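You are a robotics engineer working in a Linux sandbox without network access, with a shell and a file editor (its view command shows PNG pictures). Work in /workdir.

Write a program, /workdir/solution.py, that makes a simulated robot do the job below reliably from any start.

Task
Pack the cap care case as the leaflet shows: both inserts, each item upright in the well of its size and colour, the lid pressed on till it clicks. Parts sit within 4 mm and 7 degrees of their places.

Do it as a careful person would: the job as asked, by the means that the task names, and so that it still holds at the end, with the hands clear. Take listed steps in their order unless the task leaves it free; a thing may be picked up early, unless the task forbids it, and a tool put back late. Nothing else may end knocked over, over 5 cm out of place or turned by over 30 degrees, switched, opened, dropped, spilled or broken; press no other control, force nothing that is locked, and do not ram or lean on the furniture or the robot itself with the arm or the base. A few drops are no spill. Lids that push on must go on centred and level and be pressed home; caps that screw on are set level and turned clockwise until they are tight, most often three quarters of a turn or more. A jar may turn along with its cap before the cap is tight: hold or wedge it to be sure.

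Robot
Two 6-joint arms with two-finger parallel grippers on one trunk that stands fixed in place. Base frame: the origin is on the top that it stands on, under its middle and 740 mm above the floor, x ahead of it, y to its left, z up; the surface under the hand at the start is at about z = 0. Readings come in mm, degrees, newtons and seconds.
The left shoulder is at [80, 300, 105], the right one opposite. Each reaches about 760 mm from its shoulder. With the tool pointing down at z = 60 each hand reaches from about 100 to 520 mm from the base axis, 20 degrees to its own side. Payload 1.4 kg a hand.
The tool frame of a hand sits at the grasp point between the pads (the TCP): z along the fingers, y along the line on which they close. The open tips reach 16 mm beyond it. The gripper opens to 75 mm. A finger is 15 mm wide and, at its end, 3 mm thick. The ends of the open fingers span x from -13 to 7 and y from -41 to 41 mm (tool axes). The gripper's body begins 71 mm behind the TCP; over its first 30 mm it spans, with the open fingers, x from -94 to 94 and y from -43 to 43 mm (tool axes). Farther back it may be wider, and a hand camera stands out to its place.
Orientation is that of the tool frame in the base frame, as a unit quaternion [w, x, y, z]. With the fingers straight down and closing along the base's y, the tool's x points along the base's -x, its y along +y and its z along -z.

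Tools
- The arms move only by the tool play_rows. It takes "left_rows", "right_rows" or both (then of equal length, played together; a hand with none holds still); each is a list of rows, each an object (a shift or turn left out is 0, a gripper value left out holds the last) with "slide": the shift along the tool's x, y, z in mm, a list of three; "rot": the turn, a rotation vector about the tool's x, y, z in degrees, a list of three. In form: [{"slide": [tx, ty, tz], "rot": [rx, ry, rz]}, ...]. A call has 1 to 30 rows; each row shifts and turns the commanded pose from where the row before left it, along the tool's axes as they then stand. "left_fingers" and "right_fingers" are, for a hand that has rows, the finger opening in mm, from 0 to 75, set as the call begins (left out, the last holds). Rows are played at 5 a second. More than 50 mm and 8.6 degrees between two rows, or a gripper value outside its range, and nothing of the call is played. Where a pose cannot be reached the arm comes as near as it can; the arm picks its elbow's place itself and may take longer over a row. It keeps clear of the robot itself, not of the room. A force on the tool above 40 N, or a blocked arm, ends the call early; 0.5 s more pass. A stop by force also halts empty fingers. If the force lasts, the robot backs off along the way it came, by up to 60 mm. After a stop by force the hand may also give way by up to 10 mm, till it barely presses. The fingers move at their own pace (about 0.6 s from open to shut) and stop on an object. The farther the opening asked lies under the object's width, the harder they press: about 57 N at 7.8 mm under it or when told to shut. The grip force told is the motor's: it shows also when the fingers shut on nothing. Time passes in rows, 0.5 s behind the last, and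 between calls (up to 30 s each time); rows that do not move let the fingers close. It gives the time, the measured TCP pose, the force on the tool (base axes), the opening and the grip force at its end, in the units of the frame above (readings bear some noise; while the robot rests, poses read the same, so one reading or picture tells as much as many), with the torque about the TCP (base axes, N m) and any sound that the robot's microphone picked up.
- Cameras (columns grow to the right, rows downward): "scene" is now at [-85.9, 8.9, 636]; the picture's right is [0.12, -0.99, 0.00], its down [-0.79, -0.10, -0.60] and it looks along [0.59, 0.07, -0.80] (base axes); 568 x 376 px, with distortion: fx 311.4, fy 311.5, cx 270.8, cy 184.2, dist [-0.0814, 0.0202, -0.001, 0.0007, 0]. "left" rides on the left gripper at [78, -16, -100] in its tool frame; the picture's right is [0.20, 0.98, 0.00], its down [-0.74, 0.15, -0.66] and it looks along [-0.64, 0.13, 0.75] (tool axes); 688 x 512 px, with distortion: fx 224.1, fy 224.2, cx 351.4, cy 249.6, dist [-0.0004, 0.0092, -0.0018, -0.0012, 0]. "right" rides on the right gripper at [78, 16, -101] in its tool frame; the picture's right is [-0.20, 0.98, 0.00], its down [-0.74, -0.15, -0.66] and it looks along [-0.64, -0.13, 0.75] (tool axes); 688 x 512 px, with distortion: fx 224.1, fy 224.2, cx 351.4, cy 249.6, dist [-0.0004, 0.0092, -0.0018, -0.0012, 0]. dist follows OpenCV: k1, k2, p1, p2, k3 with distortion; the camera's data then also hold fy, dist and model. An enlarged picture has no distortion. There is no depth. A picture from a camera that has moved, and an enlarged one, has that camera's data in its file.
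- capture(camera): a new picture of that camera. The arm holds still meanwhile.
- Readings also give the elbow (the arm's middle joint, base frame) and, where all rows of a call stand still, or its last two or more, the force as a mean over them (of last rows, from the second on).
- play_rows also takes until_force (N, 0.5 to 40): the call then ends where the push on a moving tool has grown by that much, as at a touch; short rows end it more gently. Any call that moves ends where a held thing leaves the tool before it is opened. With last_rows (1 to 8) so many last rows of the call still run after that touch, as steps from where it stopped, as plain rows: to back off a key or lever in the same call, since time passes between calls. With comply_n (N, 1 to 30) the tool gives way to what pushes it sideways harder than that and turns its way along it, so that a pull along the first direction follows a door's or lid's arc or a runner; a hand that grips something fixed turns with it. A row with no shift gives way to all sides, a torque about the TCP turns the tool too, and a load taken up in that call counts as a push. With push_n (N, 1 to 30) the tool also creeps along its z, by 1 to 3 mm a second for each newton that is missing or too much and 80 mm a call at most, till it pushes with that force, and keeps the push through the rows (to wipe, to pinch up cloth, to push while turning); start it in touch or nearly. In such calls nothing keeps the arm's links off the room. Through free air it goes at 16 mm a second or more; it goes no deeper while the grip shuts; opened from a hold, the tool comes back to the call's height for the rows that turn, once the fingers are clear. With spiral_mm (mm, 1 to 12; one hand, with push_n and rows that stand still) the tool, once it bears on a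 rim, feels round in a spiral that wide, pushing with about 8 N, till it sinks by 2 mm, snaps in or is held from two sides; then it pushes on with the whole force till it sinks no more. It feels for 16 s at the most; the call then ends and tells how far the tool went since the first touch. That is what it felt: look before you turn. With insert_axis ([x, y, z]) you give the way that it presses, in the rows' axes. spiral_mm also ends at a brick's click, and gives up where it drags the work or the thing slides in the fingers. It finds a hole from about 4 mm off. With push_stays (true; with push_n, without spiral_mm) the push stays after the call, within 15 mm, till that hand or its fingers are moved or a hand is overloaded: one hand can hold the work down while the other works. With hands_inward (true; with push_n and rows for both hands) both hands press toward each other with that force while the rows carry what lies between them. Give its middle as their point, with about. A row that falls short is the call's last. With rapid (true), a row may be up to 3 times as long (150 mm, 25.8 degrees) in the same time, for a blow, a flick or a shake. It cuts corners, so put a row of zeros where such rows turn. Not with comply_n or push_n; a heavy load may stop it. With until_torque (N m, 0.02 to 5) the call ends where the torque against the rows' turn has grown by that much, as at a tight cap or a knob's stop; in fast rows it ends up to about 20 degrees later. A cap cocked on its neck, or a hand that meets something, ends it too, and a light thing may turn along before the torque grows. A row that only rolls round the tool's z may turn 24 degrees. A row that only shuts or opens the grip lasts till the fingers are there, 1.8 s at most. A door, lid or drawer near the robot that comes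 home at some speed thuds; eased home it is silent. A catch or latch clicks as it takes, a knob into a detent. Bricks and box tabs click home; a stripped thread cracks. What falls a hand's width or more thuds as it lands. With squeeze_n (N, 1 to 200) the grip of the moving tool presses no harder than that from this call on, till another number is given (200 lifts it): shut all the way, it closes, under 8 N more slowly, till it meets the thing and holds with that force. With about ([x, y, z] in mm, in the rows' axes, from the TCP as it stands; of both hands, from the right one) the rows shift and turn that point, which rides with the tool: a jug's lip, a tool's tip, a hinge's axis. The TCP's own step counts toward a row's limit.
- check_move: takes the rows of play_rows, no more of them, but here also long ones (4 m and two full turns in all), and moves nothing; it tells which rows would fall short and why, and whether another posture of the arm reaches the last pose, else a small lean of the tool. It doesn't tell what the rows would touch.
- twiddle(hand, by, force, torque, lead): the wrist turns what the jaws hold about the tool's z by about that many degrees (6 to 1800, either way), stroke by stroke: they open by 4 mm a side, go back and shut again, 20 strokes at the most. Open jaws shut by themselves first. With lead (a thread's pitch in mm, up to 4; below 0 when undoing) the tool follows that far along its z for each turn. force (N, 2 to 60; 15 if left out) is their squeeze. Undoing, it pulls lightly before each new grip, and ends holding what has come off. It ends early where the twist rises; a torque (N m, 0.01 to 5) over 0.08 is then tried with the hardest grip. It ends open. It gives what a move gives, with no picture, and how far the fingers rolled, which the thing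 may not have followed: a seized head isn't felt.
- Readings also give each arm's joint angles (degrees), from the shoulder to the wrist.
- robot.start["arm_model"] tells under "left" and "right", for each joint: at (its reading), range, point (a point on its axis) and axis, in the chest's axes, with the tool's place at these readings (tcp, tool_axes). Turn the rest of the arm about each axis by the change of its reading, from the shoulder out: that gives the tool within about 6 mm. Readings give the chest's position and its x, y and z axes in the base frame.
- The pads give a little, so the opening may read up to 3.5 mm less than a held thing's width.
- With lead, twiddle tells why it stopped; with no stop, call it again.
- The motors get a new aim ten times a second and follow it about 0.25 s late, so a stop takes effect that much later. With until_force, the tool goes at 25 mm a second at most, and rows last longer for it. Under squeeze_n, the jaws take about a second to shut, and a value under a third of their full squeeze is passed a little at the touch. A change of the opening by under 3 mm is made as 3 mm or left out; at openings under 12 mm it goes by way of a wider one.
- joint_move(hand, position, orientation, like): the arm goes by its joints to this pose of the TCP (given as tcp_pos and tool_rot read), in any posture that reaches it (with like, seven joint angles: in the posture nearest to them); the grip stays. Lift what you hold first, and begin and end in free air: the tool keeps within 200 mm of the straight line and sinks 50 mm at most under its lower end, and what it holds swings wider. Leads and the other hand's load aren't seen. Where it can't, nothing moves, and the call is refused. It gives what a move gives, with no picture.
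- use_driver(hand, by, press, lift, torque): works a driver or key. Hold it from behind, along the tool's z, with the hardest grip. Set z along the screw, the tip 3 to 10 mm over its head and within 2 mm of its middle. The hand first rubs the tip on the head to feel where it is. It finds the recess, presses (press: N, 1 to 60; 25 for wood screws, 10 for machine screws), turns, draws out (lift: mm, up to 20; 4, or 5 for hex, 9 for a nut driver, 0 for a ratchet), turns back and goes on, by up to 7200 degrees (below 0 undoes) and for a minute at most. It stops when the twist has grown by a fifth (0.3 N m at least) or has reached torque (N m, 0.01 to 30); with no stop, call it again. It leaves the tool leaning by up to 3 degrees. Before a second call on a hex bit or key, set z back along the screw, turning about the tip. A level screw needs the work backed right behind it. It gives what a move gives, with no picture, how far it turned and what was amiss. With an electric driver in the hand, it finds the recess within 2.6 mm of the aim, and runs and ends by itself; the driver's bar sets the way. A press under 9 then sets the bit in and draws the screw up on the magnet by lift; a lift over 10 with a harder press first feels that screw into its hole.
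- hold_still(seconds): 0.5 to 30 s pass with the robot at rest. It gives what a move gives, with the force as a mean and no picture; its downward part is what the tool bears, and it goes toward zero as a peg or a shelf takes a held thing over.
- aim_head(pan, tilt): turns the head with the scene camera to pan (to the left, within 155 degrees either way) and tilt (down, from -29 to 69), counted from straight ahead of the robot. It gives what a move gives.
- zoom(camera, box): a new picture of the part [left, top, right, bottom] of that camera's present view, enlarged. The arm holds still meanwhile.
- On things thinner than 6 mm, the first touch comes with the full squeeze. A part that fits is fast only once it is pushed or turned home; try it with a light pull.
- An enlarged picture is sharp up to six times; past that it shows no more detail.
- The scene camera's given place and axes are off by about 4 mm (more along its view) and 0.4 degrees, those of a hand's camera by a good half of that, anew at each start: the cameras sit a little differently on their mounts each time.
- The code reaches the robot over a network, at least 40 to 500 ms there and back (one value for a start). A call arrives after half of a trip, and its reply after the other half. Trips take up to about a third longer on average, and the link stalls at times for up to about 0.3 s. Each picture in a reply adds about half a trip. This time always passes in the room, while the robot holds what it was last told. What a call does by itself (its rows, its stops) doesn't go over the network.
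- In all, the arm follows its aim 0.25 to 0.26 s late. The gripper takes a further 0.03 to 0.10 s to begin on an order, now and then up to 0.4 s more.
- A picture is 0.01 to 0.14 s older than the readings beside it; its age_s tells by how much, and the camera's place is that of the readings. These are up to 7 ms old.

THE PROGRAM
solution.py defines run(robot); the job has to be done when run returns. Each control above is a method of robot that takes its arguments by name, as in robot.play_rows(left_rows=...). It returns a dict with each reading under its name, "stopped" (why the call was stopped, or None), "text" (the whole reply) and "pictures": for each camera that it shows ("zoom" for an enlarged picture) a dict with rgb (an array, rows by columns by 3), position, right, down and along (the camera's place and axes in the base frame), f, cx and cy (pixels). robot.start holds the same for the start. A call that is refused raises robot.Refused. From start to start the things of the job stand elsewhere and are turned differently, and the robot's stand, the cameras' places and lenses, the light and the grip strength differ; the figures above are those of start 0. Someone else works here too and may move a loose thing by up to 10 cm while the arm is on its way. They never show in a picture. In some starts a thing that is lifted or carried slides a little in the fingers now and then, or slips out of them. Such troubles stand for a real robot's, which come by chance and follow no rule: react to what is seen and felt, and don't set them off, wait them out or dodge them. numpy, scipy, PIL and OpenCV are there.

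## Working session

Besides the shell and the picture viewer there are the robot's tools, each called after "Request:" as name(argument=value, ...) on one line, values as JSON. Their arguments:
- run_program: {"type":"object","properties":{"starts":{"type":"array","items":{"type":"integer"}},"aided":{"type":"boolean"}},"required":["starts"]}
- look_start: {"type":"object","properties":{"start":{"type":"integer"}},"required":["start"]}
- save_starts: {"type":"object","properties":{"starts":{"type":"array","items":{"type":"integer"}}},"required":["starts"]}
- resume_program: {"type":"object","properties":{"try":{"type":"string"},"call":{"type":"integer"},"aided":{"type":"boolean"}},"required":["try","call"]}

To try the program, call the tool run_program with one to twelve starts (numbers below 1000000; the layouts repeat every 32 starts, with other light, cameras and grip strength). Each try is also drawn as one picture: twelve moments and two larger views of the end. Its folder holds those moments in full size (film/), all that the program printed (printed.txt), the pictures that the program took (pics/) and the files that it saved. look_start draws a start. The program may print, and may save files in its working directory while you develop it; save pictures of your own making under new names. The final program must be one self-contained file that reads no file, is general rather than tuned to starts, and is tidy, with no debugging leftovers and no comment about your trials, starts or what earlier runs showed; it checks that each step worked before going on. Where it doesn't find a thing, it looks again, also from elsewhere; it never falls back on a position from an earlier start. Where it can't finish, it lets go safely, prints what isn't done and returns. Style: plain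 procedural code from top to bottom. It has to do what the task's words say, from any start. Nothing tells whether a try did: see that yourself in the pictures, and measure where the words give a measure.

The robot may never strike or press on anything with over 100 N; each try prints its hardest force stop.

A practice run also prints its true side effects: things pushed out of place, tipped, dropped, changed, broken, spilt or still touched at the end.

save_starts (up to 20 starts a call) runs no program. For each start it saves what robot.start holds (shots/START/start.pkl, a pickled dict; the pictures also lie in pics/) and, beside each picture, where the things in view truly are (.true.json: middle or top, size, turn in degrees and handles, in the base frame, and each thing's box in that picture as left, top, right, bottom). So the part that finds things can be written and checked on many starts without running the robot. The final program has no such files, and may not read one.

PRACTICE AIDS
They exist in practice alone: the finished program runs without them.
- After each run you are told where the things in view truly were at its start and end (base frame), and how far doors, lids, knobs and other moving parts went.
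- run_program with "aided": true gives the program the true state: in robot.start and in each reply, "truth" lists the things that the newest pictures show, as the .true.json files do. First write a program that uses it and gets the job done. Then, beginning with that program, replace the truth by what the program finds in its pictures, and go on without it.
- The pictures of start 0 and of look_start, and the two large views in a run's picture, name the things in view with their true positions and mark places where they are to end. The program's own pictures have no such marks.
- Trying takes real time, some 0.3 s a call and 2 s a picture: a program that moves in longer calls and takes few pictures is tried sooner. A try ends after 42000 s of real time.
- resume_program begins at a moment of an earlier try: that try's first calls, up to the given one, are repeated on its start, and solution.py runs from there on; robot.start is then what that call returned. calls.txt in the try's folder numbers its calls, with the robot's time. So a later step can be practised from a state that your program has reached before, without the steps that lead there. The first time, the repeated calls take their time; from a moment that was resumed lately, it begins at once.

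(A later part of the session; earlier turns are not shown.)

```bash
cd /workdir && cat src/65_plan.py src/70_survey.py
```

```text
# ---------------------------------------------------------------- choosing grips

TILTS = (-38, -30, -22, -12, 0, 8, 16, 24, 31, 38, 44, 50)
STEEP_TILTS = (-90, -55, -48, -41, -35, 44, 50, 55, 61, 75, 90)
LEANS = (0, -8, 8, -16, 16, -23, 23, -30, 30)
GAPE, SLIM, RELEASE = 16.0, 9.0, 7.0  # by how much the fingers open wider than a thing
NEVER = 1e3


def turns_of(name):
    """The turns that leave a thing alike, as a column."""
    return standing(0, 0, np.arange(0, 360, SHAPES[name]['period'] or 15))[:, None]


def grips_of(name):
    """Tool poses in a thing's axes, by turn and by kind; each kind's width and cost.

    The tool tilts about the line on which the fingers close. On a handle it may also lean across that line, to reach farther.
    """
    shape = SHAPES[name]
    if name in BAYS:
        holds = [(yaw, INSERT_TOP, 12, lean, 0.0) for yaw in (90, 270) for lean in LEANS]
        holds += [(yaw, INSERT_TOP, 32, 0, 1.5) for yaw in (0, 180)]
    elif name == 'case lid':
        holds = [(0, LID_TOP, 24, lean, 0.0) for lean in LEANS]
    elif shape['b']:
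        holds = [(yaw, INSERT_TOP + up, 2 * shape[side], 0, cost + up / 6)
                 for yaw, side, cost in ((90, 'a', 0.0), (0, 'b', 0.8)) for up in (0, 5)]
    elif ITEMS[name][6] == 'bottle':
        holds = [(0, 30, 30, 0, 0.0), (0, 55, 20.6, 0, 1.2)]
    else:
        holds = [(0, max(INSERT_TOP, shape['height'] - 32) + up, 2 * shape['a'], 0, up / 6) for up in (0, 5)]
    poses, widths, costs = [], [], []
    for (yaw, level, width, lean, cost), tilt in itertools.product(holds, TILTS):
        turn = grip_turn(0, tilt)
        tips = pose([0, 0, level + 3.5 + (width / 2 + 6.5) * abs(np.sin(np.radians(lean)))], spin(2, yaw) @ spin(0, lean))
        poses.append(tips @ pose(-(FINGER_POINTS @ turn[2]).min() * UP, turn))
        widths.append(width)
        costs.append(cost + ((tilt - 5) / 35) ** 2 + lean ** 2 / 130)
    return SimpleNamespace(poses=turns_of(name) @ np.array(poses), widths=np.array(widths), costs=np.array(costs))


def fallen_grips(name):
    """Like grips_of, for a thing on its side: steep ones, with the fingertips short of the table."""
    shape = SHAPES[name]
    sides = [(0, shape['a'], shape['b'] or shape['a'])] + [(90, shape['b'], shape['a'])] * bool(shape['b'])
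    poses, widths, costs = [], [], []
    for (yaw, half, across), tilt, level in itertools.product(sides, STEEP_TILTS, (shape['height'] / 2, shape['height'] - 10)):
        turn, side = grip_turn(0, tilt), np.sign(tilt)
        tips = FINGER_POINTS[FINGER_POINTS[:, 2] > 0] @ turn.T
        place = side * (min(half - 1.5, 12) - (side * tips[:, 0]).max()), 0, level - (turn @ [-1, 0, 10])[2]
        poses.append(standing(0, 0, yaw) @ pose(place, turn))
        widths.append(20.6 if 'bottle' in name and level > 60 else 2 * across)
        costs.append(0.0 if abs(tilt) < 62 else 3.0)
    return SimpleNamespace(poses=turns_of(name) @ np.array(poses), widths=np.array(widths), costs=np.array(costs))


def aloft(job, hand, name, tool, grip, rise):
    """The pose of a tool with a thing in its grip, raised so far.

    Where the wrist can't bend for that, the thing hangs aslant. A leaning grip is drawn farther up and in, so that it may swing.
    """
    shape, frame = SHAPES[name], tool @ inverse(grip)
    foot = list(itertools.product((-shape['a'], shape['a']), (-shape['b'], shape['b']), [0]))
    ease = np.clip(1.6 * (joints_for(job, hand, lifted(tool, rise))[..., 3:4] - 80), 0, 18)
    axis = unit(np.cross(tool[..., :3, 3] - arm_base(hand), UP))
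    held = pose(frame[..., :3, 3]) @ nudge(np.concatenate([0 * axis, ease * axis], -1)) @ pose(rot=frame[..., :3, :3])
    dip = carry(frame, foot)[..., 2].min(-1) - carry(held, foot)[..., 2].min(-1)
    swing = 0.7 * shape['b'] * np.abs(grip[..., 2, 1:2]) * (UP + np.cross(axis, UP))
    return pose((rise + dip)[..., None] * UP + swing) @ held @ grip


def backed_off(name, tool, share=1.0):
    """The tool drawn up, square to the line on which the fingers close, till they are clear of the thing."""
    across = tool[..., :3, 1]
    return pose(share * (58 if 'bottle' in name else 40 if name in ITEMS else 33) * unit(UP - across * across[..., 2:])) @ tool


def rise_of(name, frame, solids):
    """How far a thing has to go straight up from this pose to be free of what stands round it."""
    body, rises = body_balls(name), np.array([22.0, 33, 43, 55, 67, 79, 97])
    gaps = gaps_of(carry(pose(np.outer(rises, UP)) @ frame, body[:, :3]), body[:, 3], solids, 11.5)
    return rises[np.argmax(gaps - rises / 200)]


def strain(job, hand, name, tools):
    """The joint angles at tool poses and on the way back from them, and how awkward these are."""
    joints = joints_for(job, hand, np.array([backed_off(name, tools, share) for share in (0, 0.5, 1)]))
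    spare = workable(hand, joints)
    costs = (np.maximum(20 - spare[:2], 0) ** 2).mean(0) / 60 + (joints[0, ..., 5] / 110) ** 2 + ((joints[0, ..., 4] - 90) / 50) ** 2
    return joints, np.where(spare.min(0) > 2, costs, NEVER)


def station(job, hand, name, grips, frame, gape, kinds=True):
    """What it costs to take a thing, or to let it go, at this pose: for each kind of grip, at its best turn."""
    solids = obstacles(job, hand, [name])
    itself = [bounded(moved_planes(frame, planes)) for planes in SHAPES[name]['solids']]
    rise, tools = rise_of(name, frame, solids), frame @ grips.poses
    joints, costs = strain(job, hand, name, tools)
    joints = np.concatenate([joints, [joints_for(job, hand, aloft(job, hand, name, tools, grips.poses, rise))]])
    if gape == RELEASE:
        costs += (np.maximum(150 - lean_of(tools), 0) / 10) ** 2 + 75 * tools[..., 2, 1] ** 2
    costs = np.where(kinds & (workable(hand, joints[-1]) > 2), costs, NEVER)
    for width in set(grips.widths):
        for stage in range(4):
            pick = (costs < NEVER) & (grips.widths == width)
            if pick.any():
                balls = hand_balls(hand, width + gape * (stage < 3))
                costs[pick] += NEVER * (clearance(job, hand, joints[stage, pick], balls, solids + itself * (stage < 3)) < 1)
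        pick = (costs < NEVER) & (grips.widths == width)
        if pick.any():
            balls = hand_balls(hand, width + gape)
            room = clearance(job, hand, joints_for(job, hand, lifted(tools[pick], 6)), balls, solids)
            elbow_room = body_gap(job, hand, joints[:, pick], balls).min(0)
            costs[pick] += np.maximum(9.5 - room, 0) / 3 + np.maximum(16 - elbow_room, 0) / 2
    costs += 2.5 * sum(np.abs(joints[0] - failed).max(-1) < 12 for arm, failed in job.mishaps if arm == hand) ** 2
    best = costs.argmin(0), np.arange(len(grips.widths))
    return SimpleNamespace(hand=hand, frame=frame, rise=rise, gape=gape, costs=costs[best], grips=grips.poses[best],
                           at=joints[0][best], above=joints[-1][best])


def place_of(name):
    """What a thing is to end on, and its pose there."""
    if name in ITEMS:
        return ITEMS[name][0], standing(*ITEMS[name][1:3])
    return 'care case', standing(BAYS[name], 0, 0, CASE_FLOOR) if name in BAYS else standing(0, 0, 0, LID_SEAT)


def best_leg(job, name, grips, pairs, parent):
    """The cheapest way to carry a thing between a pair of stations for which a route is found."""
    options = [(grips.costs[kind] + take.costs[kind] + put.costs[kind], kind, take, put) for take, put in pairs for kind in range(len(grips.costs))]
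    routes = 0
    for cost, kind, take, put in sorted(options, key=lambda option: option[0])[:20]:
        if cost >= NEVER or routes == 3:
            break
        hand, grip, width = take.hand, take.grips[kind], grips.widths[kind]
        balls, solids = loaded_balls(hand, width, name, grip), obstacles(job, hand, [name])
        ends = np.array([take.above[kind], put.above[kind]])
        if clearance(job, hand, ends[int(job.parents[name] == hand):], balls, solids).min() < 2:
            continue
        routes += 1
        if route(job, hand, *ends, balls, solids) is not None:
            target = inverse(where(job, parent)) @ put.frame @ put.grips[kind] @ inverse(grip)
            return SimpleNamespace(name=name, hand=hand, grip=grip, width=width, gape=take.gape, lift=take.rise,
                                   rise=put.rise, parent=parent, target=target, cost=cost, start=take.at[kind], end=put.at[kind])
    return None


def stopovers(job, name, rest):
    """Poses where a thing may rest so for a while, the room round each, and what it then rides on."""
    shape, grid = SHAPES[name], table_grid(5)
    points = grid.reshape(-1, 3) + 8 * UP
    free = cv2.resize(job.bare, grid.shape[1::-1]).ravel() > -0.5
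    case = moved_planes(where(job, 'care case'), box_planes((-154, -99, 0), (154, 99, CASE_TOP)))
    for planes in STAND + TURRETS + job.walls + solids_of(job, set(job.frames) - {name}) + [case]:
        free &= (planes[:, :3] @ points.T - planes[:, 3:]).max(0) > 0
    distance = 5 * cv2.distanceTransform(np.uint8(free.reshape(grid.shape[:2])), cv2.DIST_L2, 5) - 3
    x, y, _ = grid[::4, ::4][distance[::4, ::4] > min(shape['a'], shape['b'] or shape['a'])].T
    yaws = np.arange(0, (shape['period'] or 1) if lean_of(rest) < 45 else 360, 15 if name in LARGE else 30)
    frames = standing(x[:, None], y[:, None], yaws).reshape(-1, 4, 4) @ rest
    frames = frames[np.minimum(*[norm(frames[:, :2, 3] - arm_base(hand)[:2]) for hand in HANDS]) < 560]
    sizes = itertools.product((1, 0.6, 0.2), [0]) if name in LARGE else itertools.product([1], (0, shape['height']))
    outline = np.vstack([contour(shape['a'] * part, shape['b'] * part, 12)[0] + height * UP for part, height in sizes])
    room = probe(distance, (carry(frames, outline) - grid[0, 0])[..., 1::-1] / 5).min(-1)
    frames, room = frames[room > 8], np.minimum(room[room > 8], 60)
    bays = [standing(x, 0, turn, CASE_FLOOR) for insert, x in BAYS.items() for turn in (0, 180) if name in BAYS and insert not in job.packed]
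    frames = np.concatenate([frames, where(job, 'care case') @ np.reshape(bays, (-1, 4, 4))])
    return frames, np.r_[room, [8] * len(bays)], [None] * len(room) + ['care case'] * len(bays)


def hope_of(job, name, grips, ends, frames):
    """A quick guess at the cost of a leg between one of some stations and each of many poses."""
    hope = np.full(len(frames), NEVER)
    for end in ends:
        kinds = np.argsort(end.costs + grips.costs)[:min(10, (end.costs < NEVER).sum())]
        near = norm(frames[:, :2, 3] - arm_base(end.hand)[:2]) < 600
        if len(kinds) and near.any():
            costs = strain(job, end.hand, name, frames[near, None, None] @ grips.poses[::1 + len(grips.poses) // 12, kinds])[1].min(1)
            hope[near] = np.minimum(hope[near], (costs + end.costs[kinds] + grips.costs[kinds]).min(1))
    return hope


def relay(job, name, grips, takes, rest, later, puts, least):
    """The best leg to a stopover, counting the leg from there to the puts in one of the later grips; None unless under least."""
    frames, room, parents = stopovers(job, name, rest)
    chosen = np.flatnonzero((np.random.default_rng(0).random(len(frames)) < 2500 / len(frames)) | (room == 8))
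    frames, room, best = frames[chosen], room[chosen], None
    hope = hope_of(job, name, grips, takes, frames) + hope_of(job, name, later, puts, frames) + 20 / room
    for _ in range(25):
        if not len(hope) or hope.min() >= least:
            break
        index = np.argmin(hope)
        frame, parent = frames[index], parents[chosen[index]]
        hope[(norm(frames[:, :3, 3] - frame[:3, 3]) < 45) & (norm(frames[:, :3, :3] - frame[:3, :3]).max(-1) < 0.35)] = NEVER
        onward = 20 / room[index] + min((station(job, put.hand, name, later, frame, GAPE, put.costs < NEVER).costs + put.costs + later.costs).min()
                                        for put in puts)
        if onward < least:
            pairs = [(take, station(job, take.hand, name, grips, frame, RELEASE if parent else GAPE, take.costs < NEVER)) for take in takes]
            leg = best_leg(job, name, grips, pairs, parent)
            if leg and leg.cost + onward < least:
                best, least = leg, leg.cost + onward - 1.5
    return best


def plan(job, name, onward=True):
    """The next leg of a thing's way to its place: straight there if it can be, else to where it can be taken anew.

    A thing that can't go on so, or isn't to, is put where it is easy to take, if it is held or lies on its side.
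    """
    usual, frame, holder, best = grips_of(name), where(job, name), job.parents[name], None
    rests = rests_of(name)
    rest = rests[0] if lean_of(frame) < 60 else max(rests, key=lambda rest: abs(rest[2, :2] @ frame[2, :2]))
    grips = later = usual if rest is rests[0] else fallen_grips(name)
    if holder in HANDS:
        grip = inverse(frame) @ true_tool(job, holder)
        grips = SimpleNamespace(poses=turns_of(name) @ grip, widths=np.array([job.openings[holder] + 1]), costs=np.zeros(1))
        takes = [SimpleNamespace(hand=holder, rise=0, gape=0, costs=np.zeros(1), grips=[grip], at=[None], above=[job.joints[holder]])]
    else:
        for gape in (GAPE, SLIM):
            takes = [station(job, hand, name, grips, frame, gape) for hand in HANDS]
            if min(take.costs.min() for take in takes) < 6:
                break
    if onward:
        parent, local = place_of(name)
        place = where(job, parent) @ local
        best = best_leg(job, name, grips, [(take, station(job, take.hand, name, grips, place, RELEASE)) for take in takes], parent)
        if not best or best.cost > 6:
            puts = [station(job, hand, name, usual, place, RELEASE) for hand in HANDS]
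            best = relay(job, name, grips, takes, rests[0], usual, puts, best.cost - 1 - 10 * (name in PENS) if best else NEVER) or best
    if not best and (holder in HANDS or rest is not rests[0]):
        anywhere = [SimpleNamespace(hand=hand, costs=NEVER * (later.costs > 2)) for hand in HANDS]
        best = relay(job, name, grips, takes, rest, later, anywhere, NEVER)
    return best


# ---------------------------------------------------------------- the first look round

OVERLOOKS = np.array([[0.0, -22, 96, 86, 90, 0], [45, -22, 96, 86, 100, -40], [-5, -10, 90, 84, 85, 75]])


def sweep(job, pans):
    """Views of the table from the head: for each pan, a far and a near one."""
    lens, views = job.lenses['scene'], []
    for pan in pans:
        job.robot.aim_head(pan=pan, tilt=58)
        views += [enlarge(job, 'scene', [lens['cx'], lens['cy'] + shift * lens['f']], 620 / lens['f']) for shift in (-0.22, 0.22)]
        if abs(pan) < 30:
            views.append(look_all(job, 'scene'))
    return views


def spot(job, views, names):
    """Find those of the named things whose place is not known; first the plain ones, as these may hide a part of the others."""
    for least, name in itertools.product((CERTAIN, SURE), names):
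        if name not in job.frames and (name in ITEMS or least == SURE):
            pens = [where(job, pen)[:3, 3] for pen in PENS if pen in job.frames]
            near = np.mean(pens, 0) if name == 'black fabric pen' and pens else None
            chosen = [view for view in views if ('dist' in view) == (name == 'care case') or view['camera'] in HANDS]
            adopt(job, views[0]['camera'], name, find(job, chosen, name, near, 130), least - 0.08 * (name in LARGE))
    if 'pen rack' not in job.frames and all(pen in job.frames for pen in PENS):
        places = np.array([where(job, pen)[:2, 3] for pen in PENS])
        along = np.linalg.svd(places - places.mean(0))[2][0]
        frame = standing(*places.mean(0), np.degrees(np.arctan2(along[1], along[0])))
        believe(job, 'pen rack', frame, doubt_of(frame, 5, 3))


def survey(job):
    """Park the arms, find everything, and learn how the cameras and the arms are off. False if the case isn't found."""
    for hand in HANDS:
        joints = job.joints[hand]
        follow(job, hand, [np.array([joints[0], -10, 72, 80, 90, joints[5]]), np.array([0, -25, 80, 70, 90, 0]), PARK])
    views = sweep(job, (66, 22, -22, -66))
    spot(job, views, LARGE)
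    find_walls(job, views)
    spot(job, views, SMALL)
    for hand, side in HANDS.items():
        if any(name not in job.frames for name in LARGE + SMALL) and travel(job, hand, ASIDE):
            more = sweep(job, (-85 * side, -55 * side, -20 * side))
            spot(job, more, LARGE + SMALL)
            views += more
    park(job, *HANDS)
    for name in LARGE[:4]:
        if name in job.frames:
            views.append(look(job, 'scene', carry(where(job, name), [SHAPES[name]['middle']])[0], SHAPES[name]['extent']))
    for view in views:
        if 'dist' not in view:
            observe(job, view, NEEDED + ['pen rack'])
    find_walls(job, views)
    job.bare = wood_map(job, views, table_grid(10))
    if 'care case' not in job.frames:
        return False
    votes = sum(label_side(job, view) for view in views)
    for hand in HANDS:
        known = False
        for joints in OVERLOOKS:
            if travel(job, hand, joints):
                view = look_all(job, hand)
                known |= bool(observe(job, view, NEEDED, 0.58))
                if known:
                    spot(job, [view], LARGE + SMALL)
                    votes += label_side(job, view)
    if votes < 0:
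        turn_round(job, 'care case')
    return True
```

```bash
cd /workdir && cat src/80_handle.py src/90_run.py
```

```text
# ---------------------------------------------------------------- picking up and putting down

SQUEEZE, UNSURE = 25.0, 3.0
SLIP = np.diag([3, 3, 3, 4, 4, 4]) ** 2
GIVE = np.diag([3, 3, 3, 0.5, 0.5, 0.5]) ** 2


def work_fingers(job, hand, opening, **options):
    return play(job, hand, [job.aims[hand]], fingers=opening, **options)


def close_look(job, camera, name):
    shape = SHAPES[name]
    return look(job, camera, carry(where(job, name), [shape['middle']])[0], shape['extent'] + 15)


def grade(fit):
    return fit['support'] if fit and fit['share'] > 0.12 else 0.0


def check(job, view, name, *chances, culprit=None):
    """Refine what is believed of a thing, which may have been displaced by one of the chances; false if it isn't seen.

    The case gets the benefit of the doubt, as the edges of its dark rim fade in shadow.
    """
    best, loose, expected = measure(job, view, name, rounds=4), chances[0], sighting(job, view, name)[0]
    merit, benefit = grade(best), 0.12 * (name == 'care case')
    for chance in chances:
        fit = measure(job, view, name, chance, 10) if merit + benefit < 0.82 else None
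        toll = 0.04 + benefit + 0.006 * norm(fit['seen'][:3, 3] - expected[:3, 3]) if fit else 1.0
        if grade(fit) - toll > merit:
            best, loose, merit = fit, chance, grade(fit) - toll
    if grade(best) + benefit / 2 < 0.55:
        return False
    learn(job, view, name, best, loose, culprit or name)
    return True


def forget(job, name):
    """A thing is not where it was believed to be."""
    job.last_seen[name] = where(job, name)
    del job.frames[name], job.parents[name]


def differs(first, second, shift, turn):
    step = step_of(inverse(first) @ second)
    return norm(step[:3]) > shift or norm(step[3:]) > turn


def grip_on(job, leg):
    return inverse(where(job, leg.name)) @ true_tool(job, leg.hand)


def in_fingers(job, leg, doubt):
    """The covariance, in a held thing's axes, of shifts along and turns about the tool's axes."""
    change = adjoint(grip_on(job, leg))
    return change @ np.diag(np.square(doubt)) @ change.T


def slip_of(job, leg):
    """How a thing may slide between the pads; one that hangs by its handle may also swing."""
    lean = abs(grip_on(job, leg)[2, 1])
    return in_fingers(job, leg, [2.5, 0.3, 2.5, 0.4, 2.5, 0.3] if leg.name in ITEMS else [2.5, 1, 2.5, 2 + 12 * lean, 4, 2])


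def check_held(job, view, leg):
    return check(job, view, leg.name, slip_of(job, leg), 7 * slip_of(job, leg))


def holds(job, leg):
    """Whether the fingers still have the thing between them."""
    if 4 < job.openings[leg.hand] < leg.width + 8:
        return True
    forget(job, leg.name)
    return False


def centre_on(job, hand, name):
    """The fingers hold a thing in their middle, and a light one square to their pads."""
    slots = np.r_[np.arange(STATES)[SLOTS[hand]][22:], np.arange(STATES)[SLOTS[name]]]
    trials = job.errors[slots] + 0.01 * np.eye(13, 12, -1)
    held = job.mounts[hand] @ nudge(trials[:, :6]) @ job.frames[name] @ nudge(trials[:, 6:])
    along_pads = np.argsort(np.abs(held[0, 1, :3]))[:2] if SHAPES[name]['b'] else [2]
    offsets = np.c_[carry(held, [inverse(held[0])[2, 3] * UP])[:, 0, 1], np.degrees(held[:, 1, along_pads])]
    offsets = offsets[:, :3 if name in ITEMS else 1]
    slope = np.zeros((offsets.shape[1], STATES))
    slope[:, slots] = (offsets[1:] - offsets[0]).T / 0.01
    insist(job, slope, -offsets[0], np.full(len(slope), 0.45))


def doubt_at(job, hand, joints, name):
    """How many mm a hand may be off from a thing when it comes to these joint angles."""
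    there = SimpleNamespace(**{**vars(job), 'joints': {hand: joints}})
    slope = sighting(there, {'camera': hand}, name)[1][:3]
    return np.trace(slope @ job.cov @ slope.T) ** 0.5


def patrol(job, view, names):
    """Forget any of the named things that a view, and then a closer one, fails to show where it should be."""
    for name in names:
        fit = measure(job, view, name) if in_sight(job, view, name) else None
        if fit and fit['share'] > 0.5 and fit['quality'] < 0.4 and job.alarms.count(name) < 2:
            if not check(job, close_look(job, 'scene', name), name, doubt_of(where(job, name), 2, 2)):
                job.alarms.append(name)
                forget(job, name)


def undisturbed(job, name):
    """Whether the loose things between a thing and the case still stand where they stood."""
    loose = [other for other in NEEDED if other in job.frames and not job.parents[other] and other not in (name, *job.parents.values())]
    patrol(job, look(job, 'scene', 0.7 * where(job, name)[:3, 3] + 0.3 * where(job, 'care case')[:3, 3], 300), loose)
    return not job.last_seen


def take(job, leg):
    """Pick a thing up; false if that didn't go as planned."""
    hand, name = leg.hand, leg.name
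    frame, opening = where(job, name), leg.width + leg.gape

    def tool_for(share):
        return backed_off(name, where(job, name) @ leg.grip, share)

    def still_there():
        if not check(job, close_look(job, hand, name), name, doubt_of(frame, 5, 5)):
            forget(job, name)
        return name in job.frames and not differs(frame, where(job, name), 7, 8)

    if not (travel(job, hand, joints_for(job, hand, tool_for(1)), 22, fingers=opening) and undisturbed(job, name)):
        return False
    if doubt_at(job, hand, joints_for(job, hand, tool_for(1)), name) > UNSURE:
        check(job, close_look(job, hand, name), name, doubt_of(frame, 2, 2))
    if not (travel(job, hand, joints_for(job, hand, tool_for(1)), fingers=opening) and still_there()):
        return False
    for _ in range(2):
        if differs(tool_for(1), true_tool(job, hand), leg.gape / 5, 3):
            glide(job, hand, tool_for(1), 5)
    if not (glide(job, hand, tool_for(0.45), 6) and still_there()):
        return False
    tool = lifted(tool_for(0), -6 * abs(leg.grip[2, 1]) - 1.5 * (lean_of(frame) > 60))
    for tolerance in (3.5, 4.5, 6):
        if differs(tool, true_tool(job, hand), tolerance, 3):
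            glide(job, hand, tool, 6)
    if differs(tool, true_tool(job, hand), 8, 5) or not (work_fingers(job, hand, 0, squeeze_n=200 if name in LARGE else SQUEEZE) and holds(job, leg)):
        work_fingers(job, hand, opening)
        glide(job, hand, backed_off(name, true_tool(job, hand)), 8)
        return False
    tool = true_tool(job, hand)
    loosen(job, name, in_fingers(job, leg, [1.2, 2.5, 0.8, 2, 1, 2.5]))
    hand_over(job, name, hand)
    centre_on(job, hand, name)
    glide(job, hand, [lifted(tool, leg.lift - 10), aloft(job, hand, name, tool, grip_on(job, leg), leg.lift)], 6)
    return holds(job, leg) and check_held(job, close_look(job, hand, name), leg) and not differs(leg.grip, grip_on(job, leg), 5, 6)


def put(job, leg):
    """Carry the held thing to the end of its leg and let it go there; false if that didn't go as planned."""
    hand, name, shape = leg.hand, leg.name, SHAPES[leg.name]
    rim = {'care case': CASE_TOP - leg.target[2, 3], None: 3}.get(leg.parent, INSERT_TOP)

    def target():
        return where(job, leg.parent) @ leg.target

    def tool_for(height):
        return lifted(target(), height) @ grip_on(job, leg)

    def miss():
        return step_of(pose(-target()[:3, 3]) @ where(job, name) @ pose(rot=target()[:3, :3].T))

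    def aim(both):
        """See the thing and what it is to go into from the hand, and from the head too if need be."""
        unseen = {name, leg.parent} - {None}
        for camera in (hand, 'scene'):
            if camera == hand or unseen or both:
                view = look(job, camera, (target()[:3, 3] + where(job, name)[:3, 3]) / 2 + 25 * UP, shape['extent'] + 35)
                if not holds(job, leg):
                    return False
                if name not in unseen and name != 'case lid':
                    check(job, view, name, GIVE, culprit=hand)
                if name in unseen and check_held(job, view, leg):
                    unseen.discard(name)
                if leg.parent and check(job, view, leg.parent, doubt_of(where(job, leg.parent), 3, 1.5)):
                    unseen.discard(leg.parent)
        if leg.parent in unseen and leg.parent not in job.parents.values():
            forget(job, leg.parent)
        return not unseen and not differs(grip, grip_on(job, leg), 5, 6)

    def sink(height):
        """Lower the thing to this height over its place; false if something bears it or turns it aside."""
        for _ in range(2):
            glide(job, hand, tool_for(height), 2.5)
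            if miss()[2] < height + 2.7:
                return norm(miss()[:2]) < 4
        return False

    grip, wary = grip_on(job, leg), name in BAYS or not leg.parent
    for berth in (22, 0):
        above = joints_for(job, hand, aloft(job, hand, name, tool_for(0), grip_on(job, leg), leg.rise))
        if not berth or doubt_at(job, hand, above, leg.parent or 'care case') > UNSURE:
            arrived = travel(job, hand, above, berth)
            if not (holds(job, leg) and arrived and aim(wary)):
                return False
    glide(job, hand, tool_for(rim + 5), 4)
    for attempt in range(4):
        for count, tolerance in enumerate(np.linspace(0.8, 1.3, 5) if leg.parent else [4]):
            if not aim(name in BAYS or count == 0 and (wary or attempt > 0)):
                glide(job, hand, lifted(true_tool(job, hand), 15), 5)
                return False
            if norm(miss()[:2]) + np.radians(abs(miss()[5])) * shape['b'] / 2 < tolerance and miss()[2] > rim:
                break
            glide(job, hand, [tool_for(rim + 10), tool_for(rim + 5)], 3)
        if norm(miss()[:2]) > (4 if leg.parent else 10):
            return False
        if not leg.parent or sink(rim - 6) and sink(rim - 11):
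            for _ in range(2):
                if miss()[2] > 1.5:
                    glide(job, hand, tool_for(-1.5), 3, until_force=15)
            if miss()[2] < (4 + attempt if leg.parent == 'care case' else 8):
                break
        glide(job, hand, [tool_for(rim + 15), tool_for(rim + 7)], 3)
        loosen(job, name, slip_of(job, leg) / 2)
    else:
        return False
    believe(job, name, target(), doubt_of(target(), *((0.7, 1) if leg.parent else (3, 2))), leg.parent)
    work_fingers(job, hand, leg.width + (RELEASE if leg.parent else GAPE))
    glide(job, hand, backed_off(name, true_tool(job, hand)), 8)
    if not check(job, close_look(job, hand, name), name, SLIP):
        forget(job, name)
        return False
    return True


def press_lid(job):
    """Press on the middle of the lid's handle with shut fingers, harder step by step; true if it clicked."""
    hand = min(HANDS, key=lambda hand: abs(norm(where(job, 'case lid')[:2, 3] - arm_base(hand)[:2]) - 300))

    def tool_for(height):
        top = carry(where(job, 'case lid'), [SHAPES['case lid']['height'] * UP])[0]
        toward = top - arm_base(hand)
        turn = grip_turn(np.degrees(np.arctan2(toward[1], toward[0])), 11)
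        return pose(top + height * UP - turn @ [7, 0, 16], turn)

    if not (travel(job, hand, joints_for(job, hand, tool_for(25))) and work_fingers(job, hand, 0, squeeze_n=200)):
        return False
    if not check(job, close_look(job, hand, 'case lid'), 'case lid', doubt_of(where(job, 'case lid'), 2, 1)):
        return False
    glide(job, hand, [tool_for(12), tool_for(-2)], 3)
    since_click = 0
    for _ in range(25):
        pressed = play(job, hand, [lifted(job.aims[hand], -depth) for depth in (2.5, 5, 5, 5)])
        since_click += job.clicked
        if not pressed or since_click > 2 or job.clicked and job.reply[hand + '_ft_force'][2] > 32:
            break
    for _ in range(12):
        if true_tool(job, hand)[2, 3] < tool_for(12)[2, 3]:
            play(job, hand, [lifted(job.aims[hand], height) for height in (7, 14, 20)])
    return job.clicked


# ---------------------------------------------------------------- the job

STEPS = [['balm jar', 'paste jar', 'wax jar'], ['proofer bottle', 'rinse bottle', 'wash bottle'],
         ['stain soap', 'felt brush', 'sweatband tape', 'suede eraser', 'lint refill'], PENS]


def in_place(job, name):
    parent, local = place_of(name)
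    if job.parents.get(name) != parent:
        return False
    seen, period = inverse(where(job, parent) @ local) @ where(job, name), SHAPES[name]['period']
    return norm(seen[:3, 3]) < 3 and lean_of(seen) < 5 and (not period or abs(wrap(yaw_of(seen), period)) < 5)


def home_already(job, name, last):
    """Whether the head sees a thing, last known near its place, in that place; if so, it is believed to be there."""
    parent, local = place_of(name)
    if last is None or name == parent or parent not in job.frames:
        return False
    frame = where(job, parent) @ local
    if norm(frame[:2, 3] - last[:2, 3]) > 40:
        return False
    believe(job, name, frame, doubt_of(frame, 0.7, 1), parent)
    fit = measure(job, close_look(job, 'scene', name), name)
    if fit and fit['share'] > 0.2 and fit['quality'] > SURE:
        return True
    del job.frames[name], job.parents[name]
    return False


def lookouts(job, name, last):
    """Views in which to seek a thing: near its last place, all round, with each arm out of the way, and from the hands."""
    if last is not None:
        yield [look(job, 'scene', carry(last, [SHAPES[name]['middle']])[0] * [1, 1, 0], 150 + SHAPES[name]['extent'])]
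    yield sweep(job, (66, 22, -22, -66))
    for hand, side in HANDS.items():
        if travel(job, hand, ASIDE):
            yield sweep(job, (-85 * side, -55 * side, -20 * side))
    for hand, joints in itertools.product(HANDS, OVERLOOKS):
        if travel(job, hand, joints):
            yield [look_all(job, hand)]


def search(job, name):
    """Find a thing that is not where it was believed to be, whether it stands or has fallen."""
    last, job.park = job.last_seen.pop(name, None), PARK
    park(job, *HANDS)
    if home_already(job, name, last):
        return True
    for views in lookouts(job, name, last):
        sights = find(job, views, name)
        if max([sight[0] for sight in sights], default=0) < CERTAIN:
            options = [option for view in views for option in rummage(job, view, name)]
            sights += [try_pose(job, view, name, frame, rest) for _, frame, view, rest in options]
        adopt(job, views[0]['camera'], name, sights, SURE)
        if name in job.frames:
            break
    if name == 'care case' and name in job.frames and last is not None and where(job, name)[:3, 0] @ last[:3, 0] < 0:
        turn_round(job, name)
    return name in job.frames


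def let_go(job):
    """Set down what a hand still holds: in a free place if it can be, else straight below."""
    for name in [name for name in job.frames if job.parents[name] in HANDS]:
        for _ in range(3):
            leg = job.parents.get(name) in HANDS and plan(job, name, onward=False)
            if leg and not put(job, leg):
                job.mishaps.append((leg.hand, leg.end))
        hand = job.parents.get(name)
        if hand in HANDS:
            height = carry(where(job, name), body_balls(name)[:, :3])[:, 2].min()
            glide(job, hand, lifted(true_tool(job, hand), -height), 4, until_force=10)
            work_fingers(job, hand, job.openings[hand] + GAPE)
            hand_over(job, name, None)
            glide(job, hand, backed_off(name, true_tool(job, hand)), 8)
            forget(job, name)


def pack(job, name):
    """Bring one thing to its place, whatever happens on the way; the hands end empty."""
    job.mishaps, doubted = [], False
    for _ in range(14):
        for lost in list(job.last_seen):
            search(job, lost)
            job.mishaps = []
        if not all(needed in job.frames or search(job, needed) for needed in ('care case', place_of(name)[0], name)):
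            break
        if in_place(job, name):
            job.packed.append(name)
            return True
        held = job.parents[name] in HANDS
        if not held:
            job.park = ASIDE if where(job, name)[0, 3] < arm_base('left')[0] - 20 else PARK
        leg = plan(job, name)
        if leg is None:
            if held or doubted:
                break
            forget(job, name)
            doubted = True
        elif not held and not take(job, leg):
            job.mishaps += [(leg.hand, leg.start)] * (job.parents.get(name) != leg.hand)
        elif not put(job, leg):
            job.mishaps.append((leg.hand, leg.end))
    let_go(job)
    return False


def pack_step(job, names):
    """Pack the things of one step of the leaflet; one that fails gets another turn after the others."""
    for name in names * 2:
        if name not in job.packed:
            pack(job, name)
    return all(name in job.packed for name in names)


def inspect(job):
    """Look over the wells once more. An item that doesn't show there, but somewhere else, is packed anew."""
    park(job, *HANDS)
    patrol(job, close_look(job, 'scene', 'care case'), ITEMS)
    strays = [name for name in list(job.last_seen) if search(job, name) and not in_place(job, name)]
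    job.packed = [name for name in job.packed if name not in strays]
    return pack_step(job, strays)


def close_case(job):
    """Set the lid on and press it till it clicks; without a click it is sought afresh."""
    job.clicked = False
    for _ in range(3):
        if pack(job, 'case lid') and press_lid(job):
            return True
        if 'case lid' in job.frames:
            forget(job, 'case lid')
    return False


def run(robot):
    job, closed = new_job(robot), False
    try:
        if survey(job) or survey(job):
            inserts = sorted(BAYS, key=lambda name: -(where(job, 'care case') @ place_of(name)[1])[1, 3])
            closed = all(pack_step(job, names) for names in [inserts, *STEPS]) and inspect(job) and close_case(job)
    except robot.Refused as refusal:
        print('The robot refused a call:', refusal)
        let_go(job)
    park(job, *HANDS)
    if closed:
        print('The case is packed and its lid has clicked home.')
    else:
        print('Not done:', ', '.join([name for name in [*BAYS, *ITEMS] if name not in job.packed] + ['closing the lid']))
```

```bash
cd /workdir && cat spy.py e19.py ns.sh ed.py rr.py wk.py lg.py; ls runs | tail -30; df -h /workdir | tail -1
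```

```text
import pickle,time,traceback,os,glob
np.set_printoptions(precision=1,suppress=True,linewidth=170)
class Spy:
    """dev only: logs every call"""
    def __init__(s,robot,n=0): s.r=robot;s.n=n;s.start=robot.start;s.Refused=robot.Refused;s.log=[('start',{},robot.start)];s.truth={t['name']:t for t in robot.start.get('truth',[])};s.job=None
    def __getattr__(s,k):
        def f(**kw):
            s.n+=1
            r=getattr(s.r,k)(**kw);s.log.append((k,kw,{a:b for a,b in r.items() if a!='pictures' or KEEP}))
            for t in r.get('truth',[]):
                o=s.truth.get(t['name']);j=s.job
                if o and j and norm(np.subtract(o['centre'],t['centre']))>2.5 and t['name']!=getattr(j,'now',None):
                    note(j,'MOVED',t['name'],o['centre'],o['yaw'],'->',t['centre'],t['yaw'],'tilt',t['tilt'])
                s.truth[t['name']]=t
            if s.job and r.get('stopped'): note(s.job,'STOP',r['stopped'][:110])
            if s.job:
                for l in r.get('text','').split('\n'):
                    if any(w in l for w in ('sound','would','short','click','thud','left the','heard')) and l!=r.get('stopped'): note(s.job,'TEXT',l[:160])
            return r
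        return f
KEEP=False
_new_job=new_job
def tpose(t): return standing(t['centre'][0],t['centre'][1],t['yaw'],t['foot_top_z'][0])
def jobstate(job): return {k:v for k,v in vars(job).items() if k!='robot'}
def snap(job):
    st=jobstate(job);st['reply']={k:v for k,v in st['reply'].items() if k!='pictures'}
    pickle.dump((st,job.robot.truth),open(f'snap{job.robot.n}.pkl','wb'));note(job,'snap')
def begin(robot):
    """fresh job, or the one saved at the call that this run resumes from"""
    if robot.start.get('time_s',1)==0:
        job=_new_job(Spy(robot));job.robot.job=job
        return job,False
    d,n=open('/workdir/resume.txt').read().split()
    st,T=pickle.load(open(f'/workdir/runs/{d}/snap{n}.pkl','rb'))
    spy=Spy(robot,int(n));spy.truth.update(T)
    job=SimpleNamespace(robot=spy,**{**jobstate(_new_job(spy)),**st}) if 'pictures' in robot.start and len(robot.start['pictures'])==3 else SimpleNamespace(robot=spy,**{'park':PARK,'mishaps':[],'alarms':[],'clicked':False,'last_seen':{},**st})
    spy.job=job
    return job,True
def finish(job):
    pickle.dump(job.robot.log,open('log.pkl','wb'));pickle.dump((jobstate(job),job.robot.truth),open('job.pkl','wb'))
def note(job,*a):
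    with open('notes.txt','a') as f: print(f'[{job.robot.n}]',*a,file=f)
def tru(job,n):
    t=job.robot.truth.get(n);return t and (t['centre'],t['yaw'],t['tilt'])
def tiltof(G): return float(np.degrees(np.arctan2(-G[2,0],-G[2,2])))
_check,_plan,_take,_put,_glide,_pack,_forget,_travel,_centre_on,_measure=check,plan,take,put,glide,pack,forget,travel,centre_on,measure
FITS=[]
def measure(job,view,name,*a,**k):
    f=_measure(job,view,name,*a,**k);FITS.append(f);return f
def check(job,view,name,*a,**k):
    FITS.clear();b=where(job,name);c=camera_of(job,view)[0];st={k:(v.copy() if hasattr(v,'copy') else v) for k,v in jobstate(job).items()}
    r=_check(job,view,name,*a,**k)
    note(job,'  check' if r else '  CHECK FAILED',view['camera'],name,' '.join(f"{grade(f):.2f}/{f['share']:.1f}" if f else '-' for f in FITS),step_of(inverse(b)@where(job,name)),f"cam {norm(carry(camera_of(job,view)[0]@inverse(c),[b[:3,3]])[0]-b[:3,3]):.1f}")
    if not r or max(map(grade,FITS))<.6:
        st.pop('lenses');st.pop('reply')
        pickle.dump((st,{k:v for k,v in view.items() if k not in('tones','smooth')},name,a,job.robot.truth.get(name)),open(f'weak{job.robot.n}_{name[:4]}.pkl','wb'))
    return r
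def plan(job,name,*a,**k):
    t=time.process_time();leg=_plan(job,name,*a,**k)
    if leg: note(job,'PLAN',name,leg.hand,'held' if leg.start is None else '',f'tilt {tiltof(leg.grip):.0f} lean {np.degrees(np.arcsin(leg.grip[2,1])):.0f} w {leg.width:.0f} cost {leg.cost:.1f}',leg.parent,leg.target[:3,3],f'{time.process_time()-t:.0f}s',tru(job,name),where(job,name)[:3,3])
    else: note(job,'NO PLAN',name,tru(job,name),where(job,name)[:3,3])
    return leg
def take(job,leg):
    job.leg=None;r=_take(job,leg);note(job,'take' if r else 'TAKE FAILED',job.openings[leg.hand],tru(job,leg.name),step_of(inverse(leg.grip)@grip_on(job,leg)) if leg.name in job.frames else '');return r
def put(job,leg):
    job.leg=leg;r=_put(job,leg);job.leg=None;note(job,'put' if r else 'PUT FAILED',tru(job,leg.name),where(job,leg.name)[:3,3] if leg.name in job.frames else '');return r
def glide(job,hand,tools,*a,**k):
    leg=getattr(job,'leg',None);m=lambda:step_of(inverse(where(job,leg.parent)@leg.target)@where(job,leg.name))
    on=leg and job.parents.get(leg.name)==hand and (leg.parent is None or leg.parent in job.frames)
    if on: b=m();want=step_of(inverse(where(job,leg.parent)@leg.target)@np.reshape(tools,(-1,4,4))[-1]@inverse(grip_on(job,leg)))[2]
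    r=_glide(job,hand,tools,*a,**k)
    if on: note(job,f'  glide to {want:.0f}',b,'->',m(),job.reply[hand+'_ft_force'])
    else: note(job,'  glide err',step_of(inverse(np.reshape(tools,(-1,4,4))[-1])@true_tool(job,hand)))
    return r
def travel(job,hand,goal,*a,**k):
    r=_travel(job,hand,goal,*a,**k)
    if not r: note(job,'TRAVEL FAILED',hand,goal,job.joints[hand])
    return r
_doubt_at=doubt_at
def doubt_at(job,*a):
    r=_doubt_at(job,*a);note(job,f"  doubt {r:.1f}");return r
def forget(job,name): note(job,'FORGET',name,tru(job,name));_forget(job,name)
def pack(job,name):
    job.now=name;r=_pack(job,name);job.now=None;note(job,'PACKED' if r else 'NOT PACKED',name,tru(job,name));snap(job);return r
_search=search
def search(job,name):
    t=time.process_time();r=_search(job,name);f=where(job,name) if r else None
    note(job,'SEARCH',name,f'{time.process_time()-t:.0f}s',tru(job,name),r and (carry(f,[SHAPES[name]['middle']])[0],round(float(lean_of(f)))));return r

_home=home_already
def home_already(job,name,last):
    FITS.clear();r=_home(job,name,last)
    if FITS: note(job,'NOTE home_already',name,r,[f and (round(f['quality'],2),round(f['share'],2)) for f in FITS])
    return r
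_patrol=patrol
def patrol(job,view,names):
    if names is ITEMS:
        note(job,'inspect',[(n[:5],)+((round(float(f['quality']),2),round(f['share'],1)) if f else ()) for n in names for f in [_measure(job,view,n)]])
    _patrol(job,view,names)
_let_go=let_go
def let_go(job): note(job,'NOTE let_go',[n for n in job.frames if job.parents[n] in HANDS]);_let_go(job)

_run,_survey=run,survey
def run(robot):
    global new_job,survey
    job,res=begin(robot)
    new_job=lambda r: job
    def survey(job):
        if res: return True
        r=_survey(job);print('missing',[n for n in NEEDED if n not in job.frames]);snap(job);return r
    try: _run(robot)
    finally: print(job.robot.n);finish(job)
#!/bin/bash
# ns.sh run [starts]: only what went wrong, and relays
r=$1;shift
for d in $( [ $# = 0 ] && ls -d runs/${r}_start* || for s in "$@"; do echo runs/${r}_start$s; done); do echo "== $d"; grep -E 'FAILED|MOVED|STOP|TEXT|NO PLAN|NOT PACKED|FORGET|SEARCH|NOTE|PLAN.* cost [0-9.]+ None|PLAN.* cost ([4-9]|[0-9][0-9])\.|PLAN.*held' $d/notes.txt | grep -v 'heard: snap' | sed -E 's/\.0([],) ])/\1/g; s/ +/ /g; s/None//g; s/\[0\. 0\. 0\. 0\. 0\. 0\.\] cam 0\.0//' | cut -c1-${W:-140} | head -${H:-30}; done
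def sub(f,a,b):
    f='/workdir/src/'+f;s=open(f).read();assert s.count(a)==1,(f,s.count(a),a);open(f,'w').write(s.replace(a,b))
def redef(f,name,new):
    """replace a top-level def"""
    import re
    f='/workdir/src/'+f;s=open(f).read();i=s.index('\ndef '+name+'(')+1
    m=re.search(r'\n\n\n(?=\S)|\n*\Z',s[i:]);open(f,'w').write(s[:i]+new.strip('\n')+s[i+m.start():])
"""replay a logged dev run offline up to a call: job,G,views = replay(rundir, n)"""
import pickle,glob,os,json,re,sys,time,cv2,numpy as np
from types import SimpleNamespace
np.set_printoptions(precision=1,suppress=True,linewidth=170)
class End(Exception): pass
def picfile(f):
    j=json.load(open(f[:-4]+'.json'));j['rgb']=cv2.imread(f)[...,::-1].copy();return j
class Player:
    class Refused(Exception): pass
    def __init__(s,d,n0,stop):
        s.log=pickle.load(open(d+'/log.pkl','rb'));s.start=s.log[0][2];s.n=n0;s.stop=stop;s.truth={}
        files=sorted([f for f in glob.glob(d+'/pics/*.png') if not os.path.basename(f).startswith('000')],key=lambda f:int(os.path.basename(f).split('_')[0]))
        s.files=dict(zip([i for i,l in enumerate(s.log) if l[0] in('zoom','capture')],files))
        for l in s.log[:n0+1]: s.truth.update({t['name']:t for t in l[2].get('truth',[])})
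    def __getattr__(s,k):
        def f(**kw):
            if s.n>=s.stop or s.n+1>=len(s.log): raise End()
            if s.log[s.n+1][0]!=k: print('DIVERGED at',s.n+1,k,s.log[s.n+1][0]);raise End()
            s.n+=1;r=dict(s.log[s.n][2]);s.truth.update({t['name']:t for t in r.get('truth',[])})
            if k in('zoom','capture'): r['pictures']={'zoom' if k=='zoom' else kw['camera']:picfile(s.files[s.n])}
            return r
        return f
def module(d=None):
    src=open(d+'/solution.py' if d else '/workdir/sol.py').read().split('\nimport pickle,time')[0]
    G={'__name__':'m'};exec(compile(src,'own' if d else '/workdir/sol.py','exec'),G);return G
def replay(d,stop,own=True,hook=None):
    d=d if '/' in d else '/workdir/runs/'+d
    G=module(d if own else None)
    snaps=[n for n in (int(re.findall(r'snap(\d+)',f)[0]) for f in glob.glob(d+'/snap*.pkl')) if n<stop]
    n0=max(snaps,default=0);p=Player(d,n0,stop)
    job=G['new_job'](p)
    if n0:
        vars(job).update(pickle.load(open(f'{d}/snap{n0}.pkl','rb'))[0]);G['survey']=lambda job:True
    views={};vo=G['view_of']
    def view_of(job,*a):
        v=vo(job,*a);views[p.n]=(v,{k:(x.copy() if hasattr(x,'copy') else x) for k,x in vars(job).items() if k!='robot'},dict(p.truth));return v
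    G['view_of']=view_of;G['new_job']=lambda r:job
    if hook: hook(G,job)
    try: G['run'](p)
    except End: pass
    return job,SimpleNamespace(**G),views
def state(views,n): return SimpleNamespace(robot=None,**{k:(x.copy() if hasattr(x,'copy') else x) for k,x in views[n][1].items()})
def draw(S,job,view,name,seen,img=None,col=(255,0,0),k=1):
    img=cv2.resize(view['rgb'],None,fx=k,fy=k,interpolation=cv2.INTER_CUBIC) if img is None else img
    m=S.features(view,S.SHAPES[name],seen,S.blockers_of(job,view,name,seen))
    for p in m['places']: cv2.circle(img,tuple(np.int32(((p+.5)*k-.5)*16)),14,col,-1,cv2.LINE_AA,4)
    return img
def show(ims,cols=2,size=None):
    h=max(i.shape[0] for i in ims);w=max(i.shape[1] for i in ims)
    ims=[np.pad(i,((0,h-i.shape[0]),(0,w-i.shape[1]),(0,0))) for i in ims]+[np.zeros((h,w,3),np.uint8)]*(-len(ims)%cols)
    im=np.vstack([np.hstack(ims[i:i+cols]) for i in range(0,len(ims),cols)])
    if size: im=cv2.resize(im,None,fx=size/im.shape[1],fy=size/im.shape[1],interpolation=cv2.INTER_AREA)
    cv2.imwrite('/workdir/pics/m.png',im[...,::-1])
"""wk.py files: weak fits with overlay"""
from rr import *
S=SimpleNamespace(**module())
def loadweak(f):
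    st,view,name,a,t=pickle.load(open(f,'rb'));job=SimpleNamespace(robot=None,**st)
    view['tones']={};view['smooth']=cv2.GaussianBlur(view['image'],(0,0),0.7);view.pop('robot',None)
    return job,view,name,a,t
def overlay(job,view,name,seen,k=1.3):
    im=cv2.resize(np.uint8(np.clip(view['image']*1.2,0,255)),None,fx=k,fy=k,interpolation=cv2.INTER_CUBIC)
    m=S.features(view,S.shape_now(job,name),seen,S.blockers_of(job,view,name,seen))
    if len(m['points']):
        sh,sure=S.find_edges(view,m,2.0);met=sure*np.exp(-.5*(sh/(0.7+0.15*view['f']/seen[2,3]))**2)
        for p,g in zip(m['places'],met): cv2.circle(im,tuple(np.int32(((p+.5)*k-.5)*16)),20,(0,255,0) if g>.5 else (255,0,0),-1,cv2.LINE_AA,4)
    return im
if __name__=='__main__':
    ims=[]
    for f in sys.argv[1:]:
        job,view,name,a,t=loadweak(f);fit=S.measure(job,view,name,rounds=4)
        im=overlay(job,view,name,fit['seen'] if fit else S.sighting(job,view,name)[0])
        cv2.putText(im,f"{f[5:]} {S.grade(fit):.2f}",(5,20),0,.6,(255,255,0),2);ims.append(im)
    show(ims,2,1600 if len(ims)>1 else None)
"""lg.py run first last [hand]: joints and stops of a logged run"""
import pickle,sys,numpy as np
np.set_printoptions(precision=0,suppress=True,linewidth=200)
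log=pickle.load(open(f'/workdir/runs/{sys.argv[1]}/log.pkl','rb'))
for i in range(int(sys.argv[2]),int(sys.argv[3])+1):
    k,kw,r=log[i]
    if k!='play_rows': continue
    h='left' if 'left_rows' in kw else 'right';rows=kw[h+'_rows']
    t=[l for l in r['text'].split('\n') if any(w in l for w in('would','posture','took','short','reach'))]
    print(i,h[0],len(rows),{a:b for a,b in kw.items() if 'rows' not in a},np.array(r[h+'_joint angles']),np.array(r[h+'_tcp_pos']),np.array(r[h+'_ft_force']),round(r['time_s']),(r['stopped'] or '')[:70],[x[:200] for x in t])
036_start43
037_start66
037_start71
037_start74
037_start75
037_start76
037_start77
037_start89
037_start94
038_start32
038_start43
039_start100
039_start101
039_start102
039_start71
039_start74
039_start89
039_start94
039_start96
040_start71
041_start103
041_start104
041_start105
041_start110
041_start111
041_start112
041_start113
041_start115
041_start116
041_start121
/dev/vda        252G   11G   71G  13% /
```

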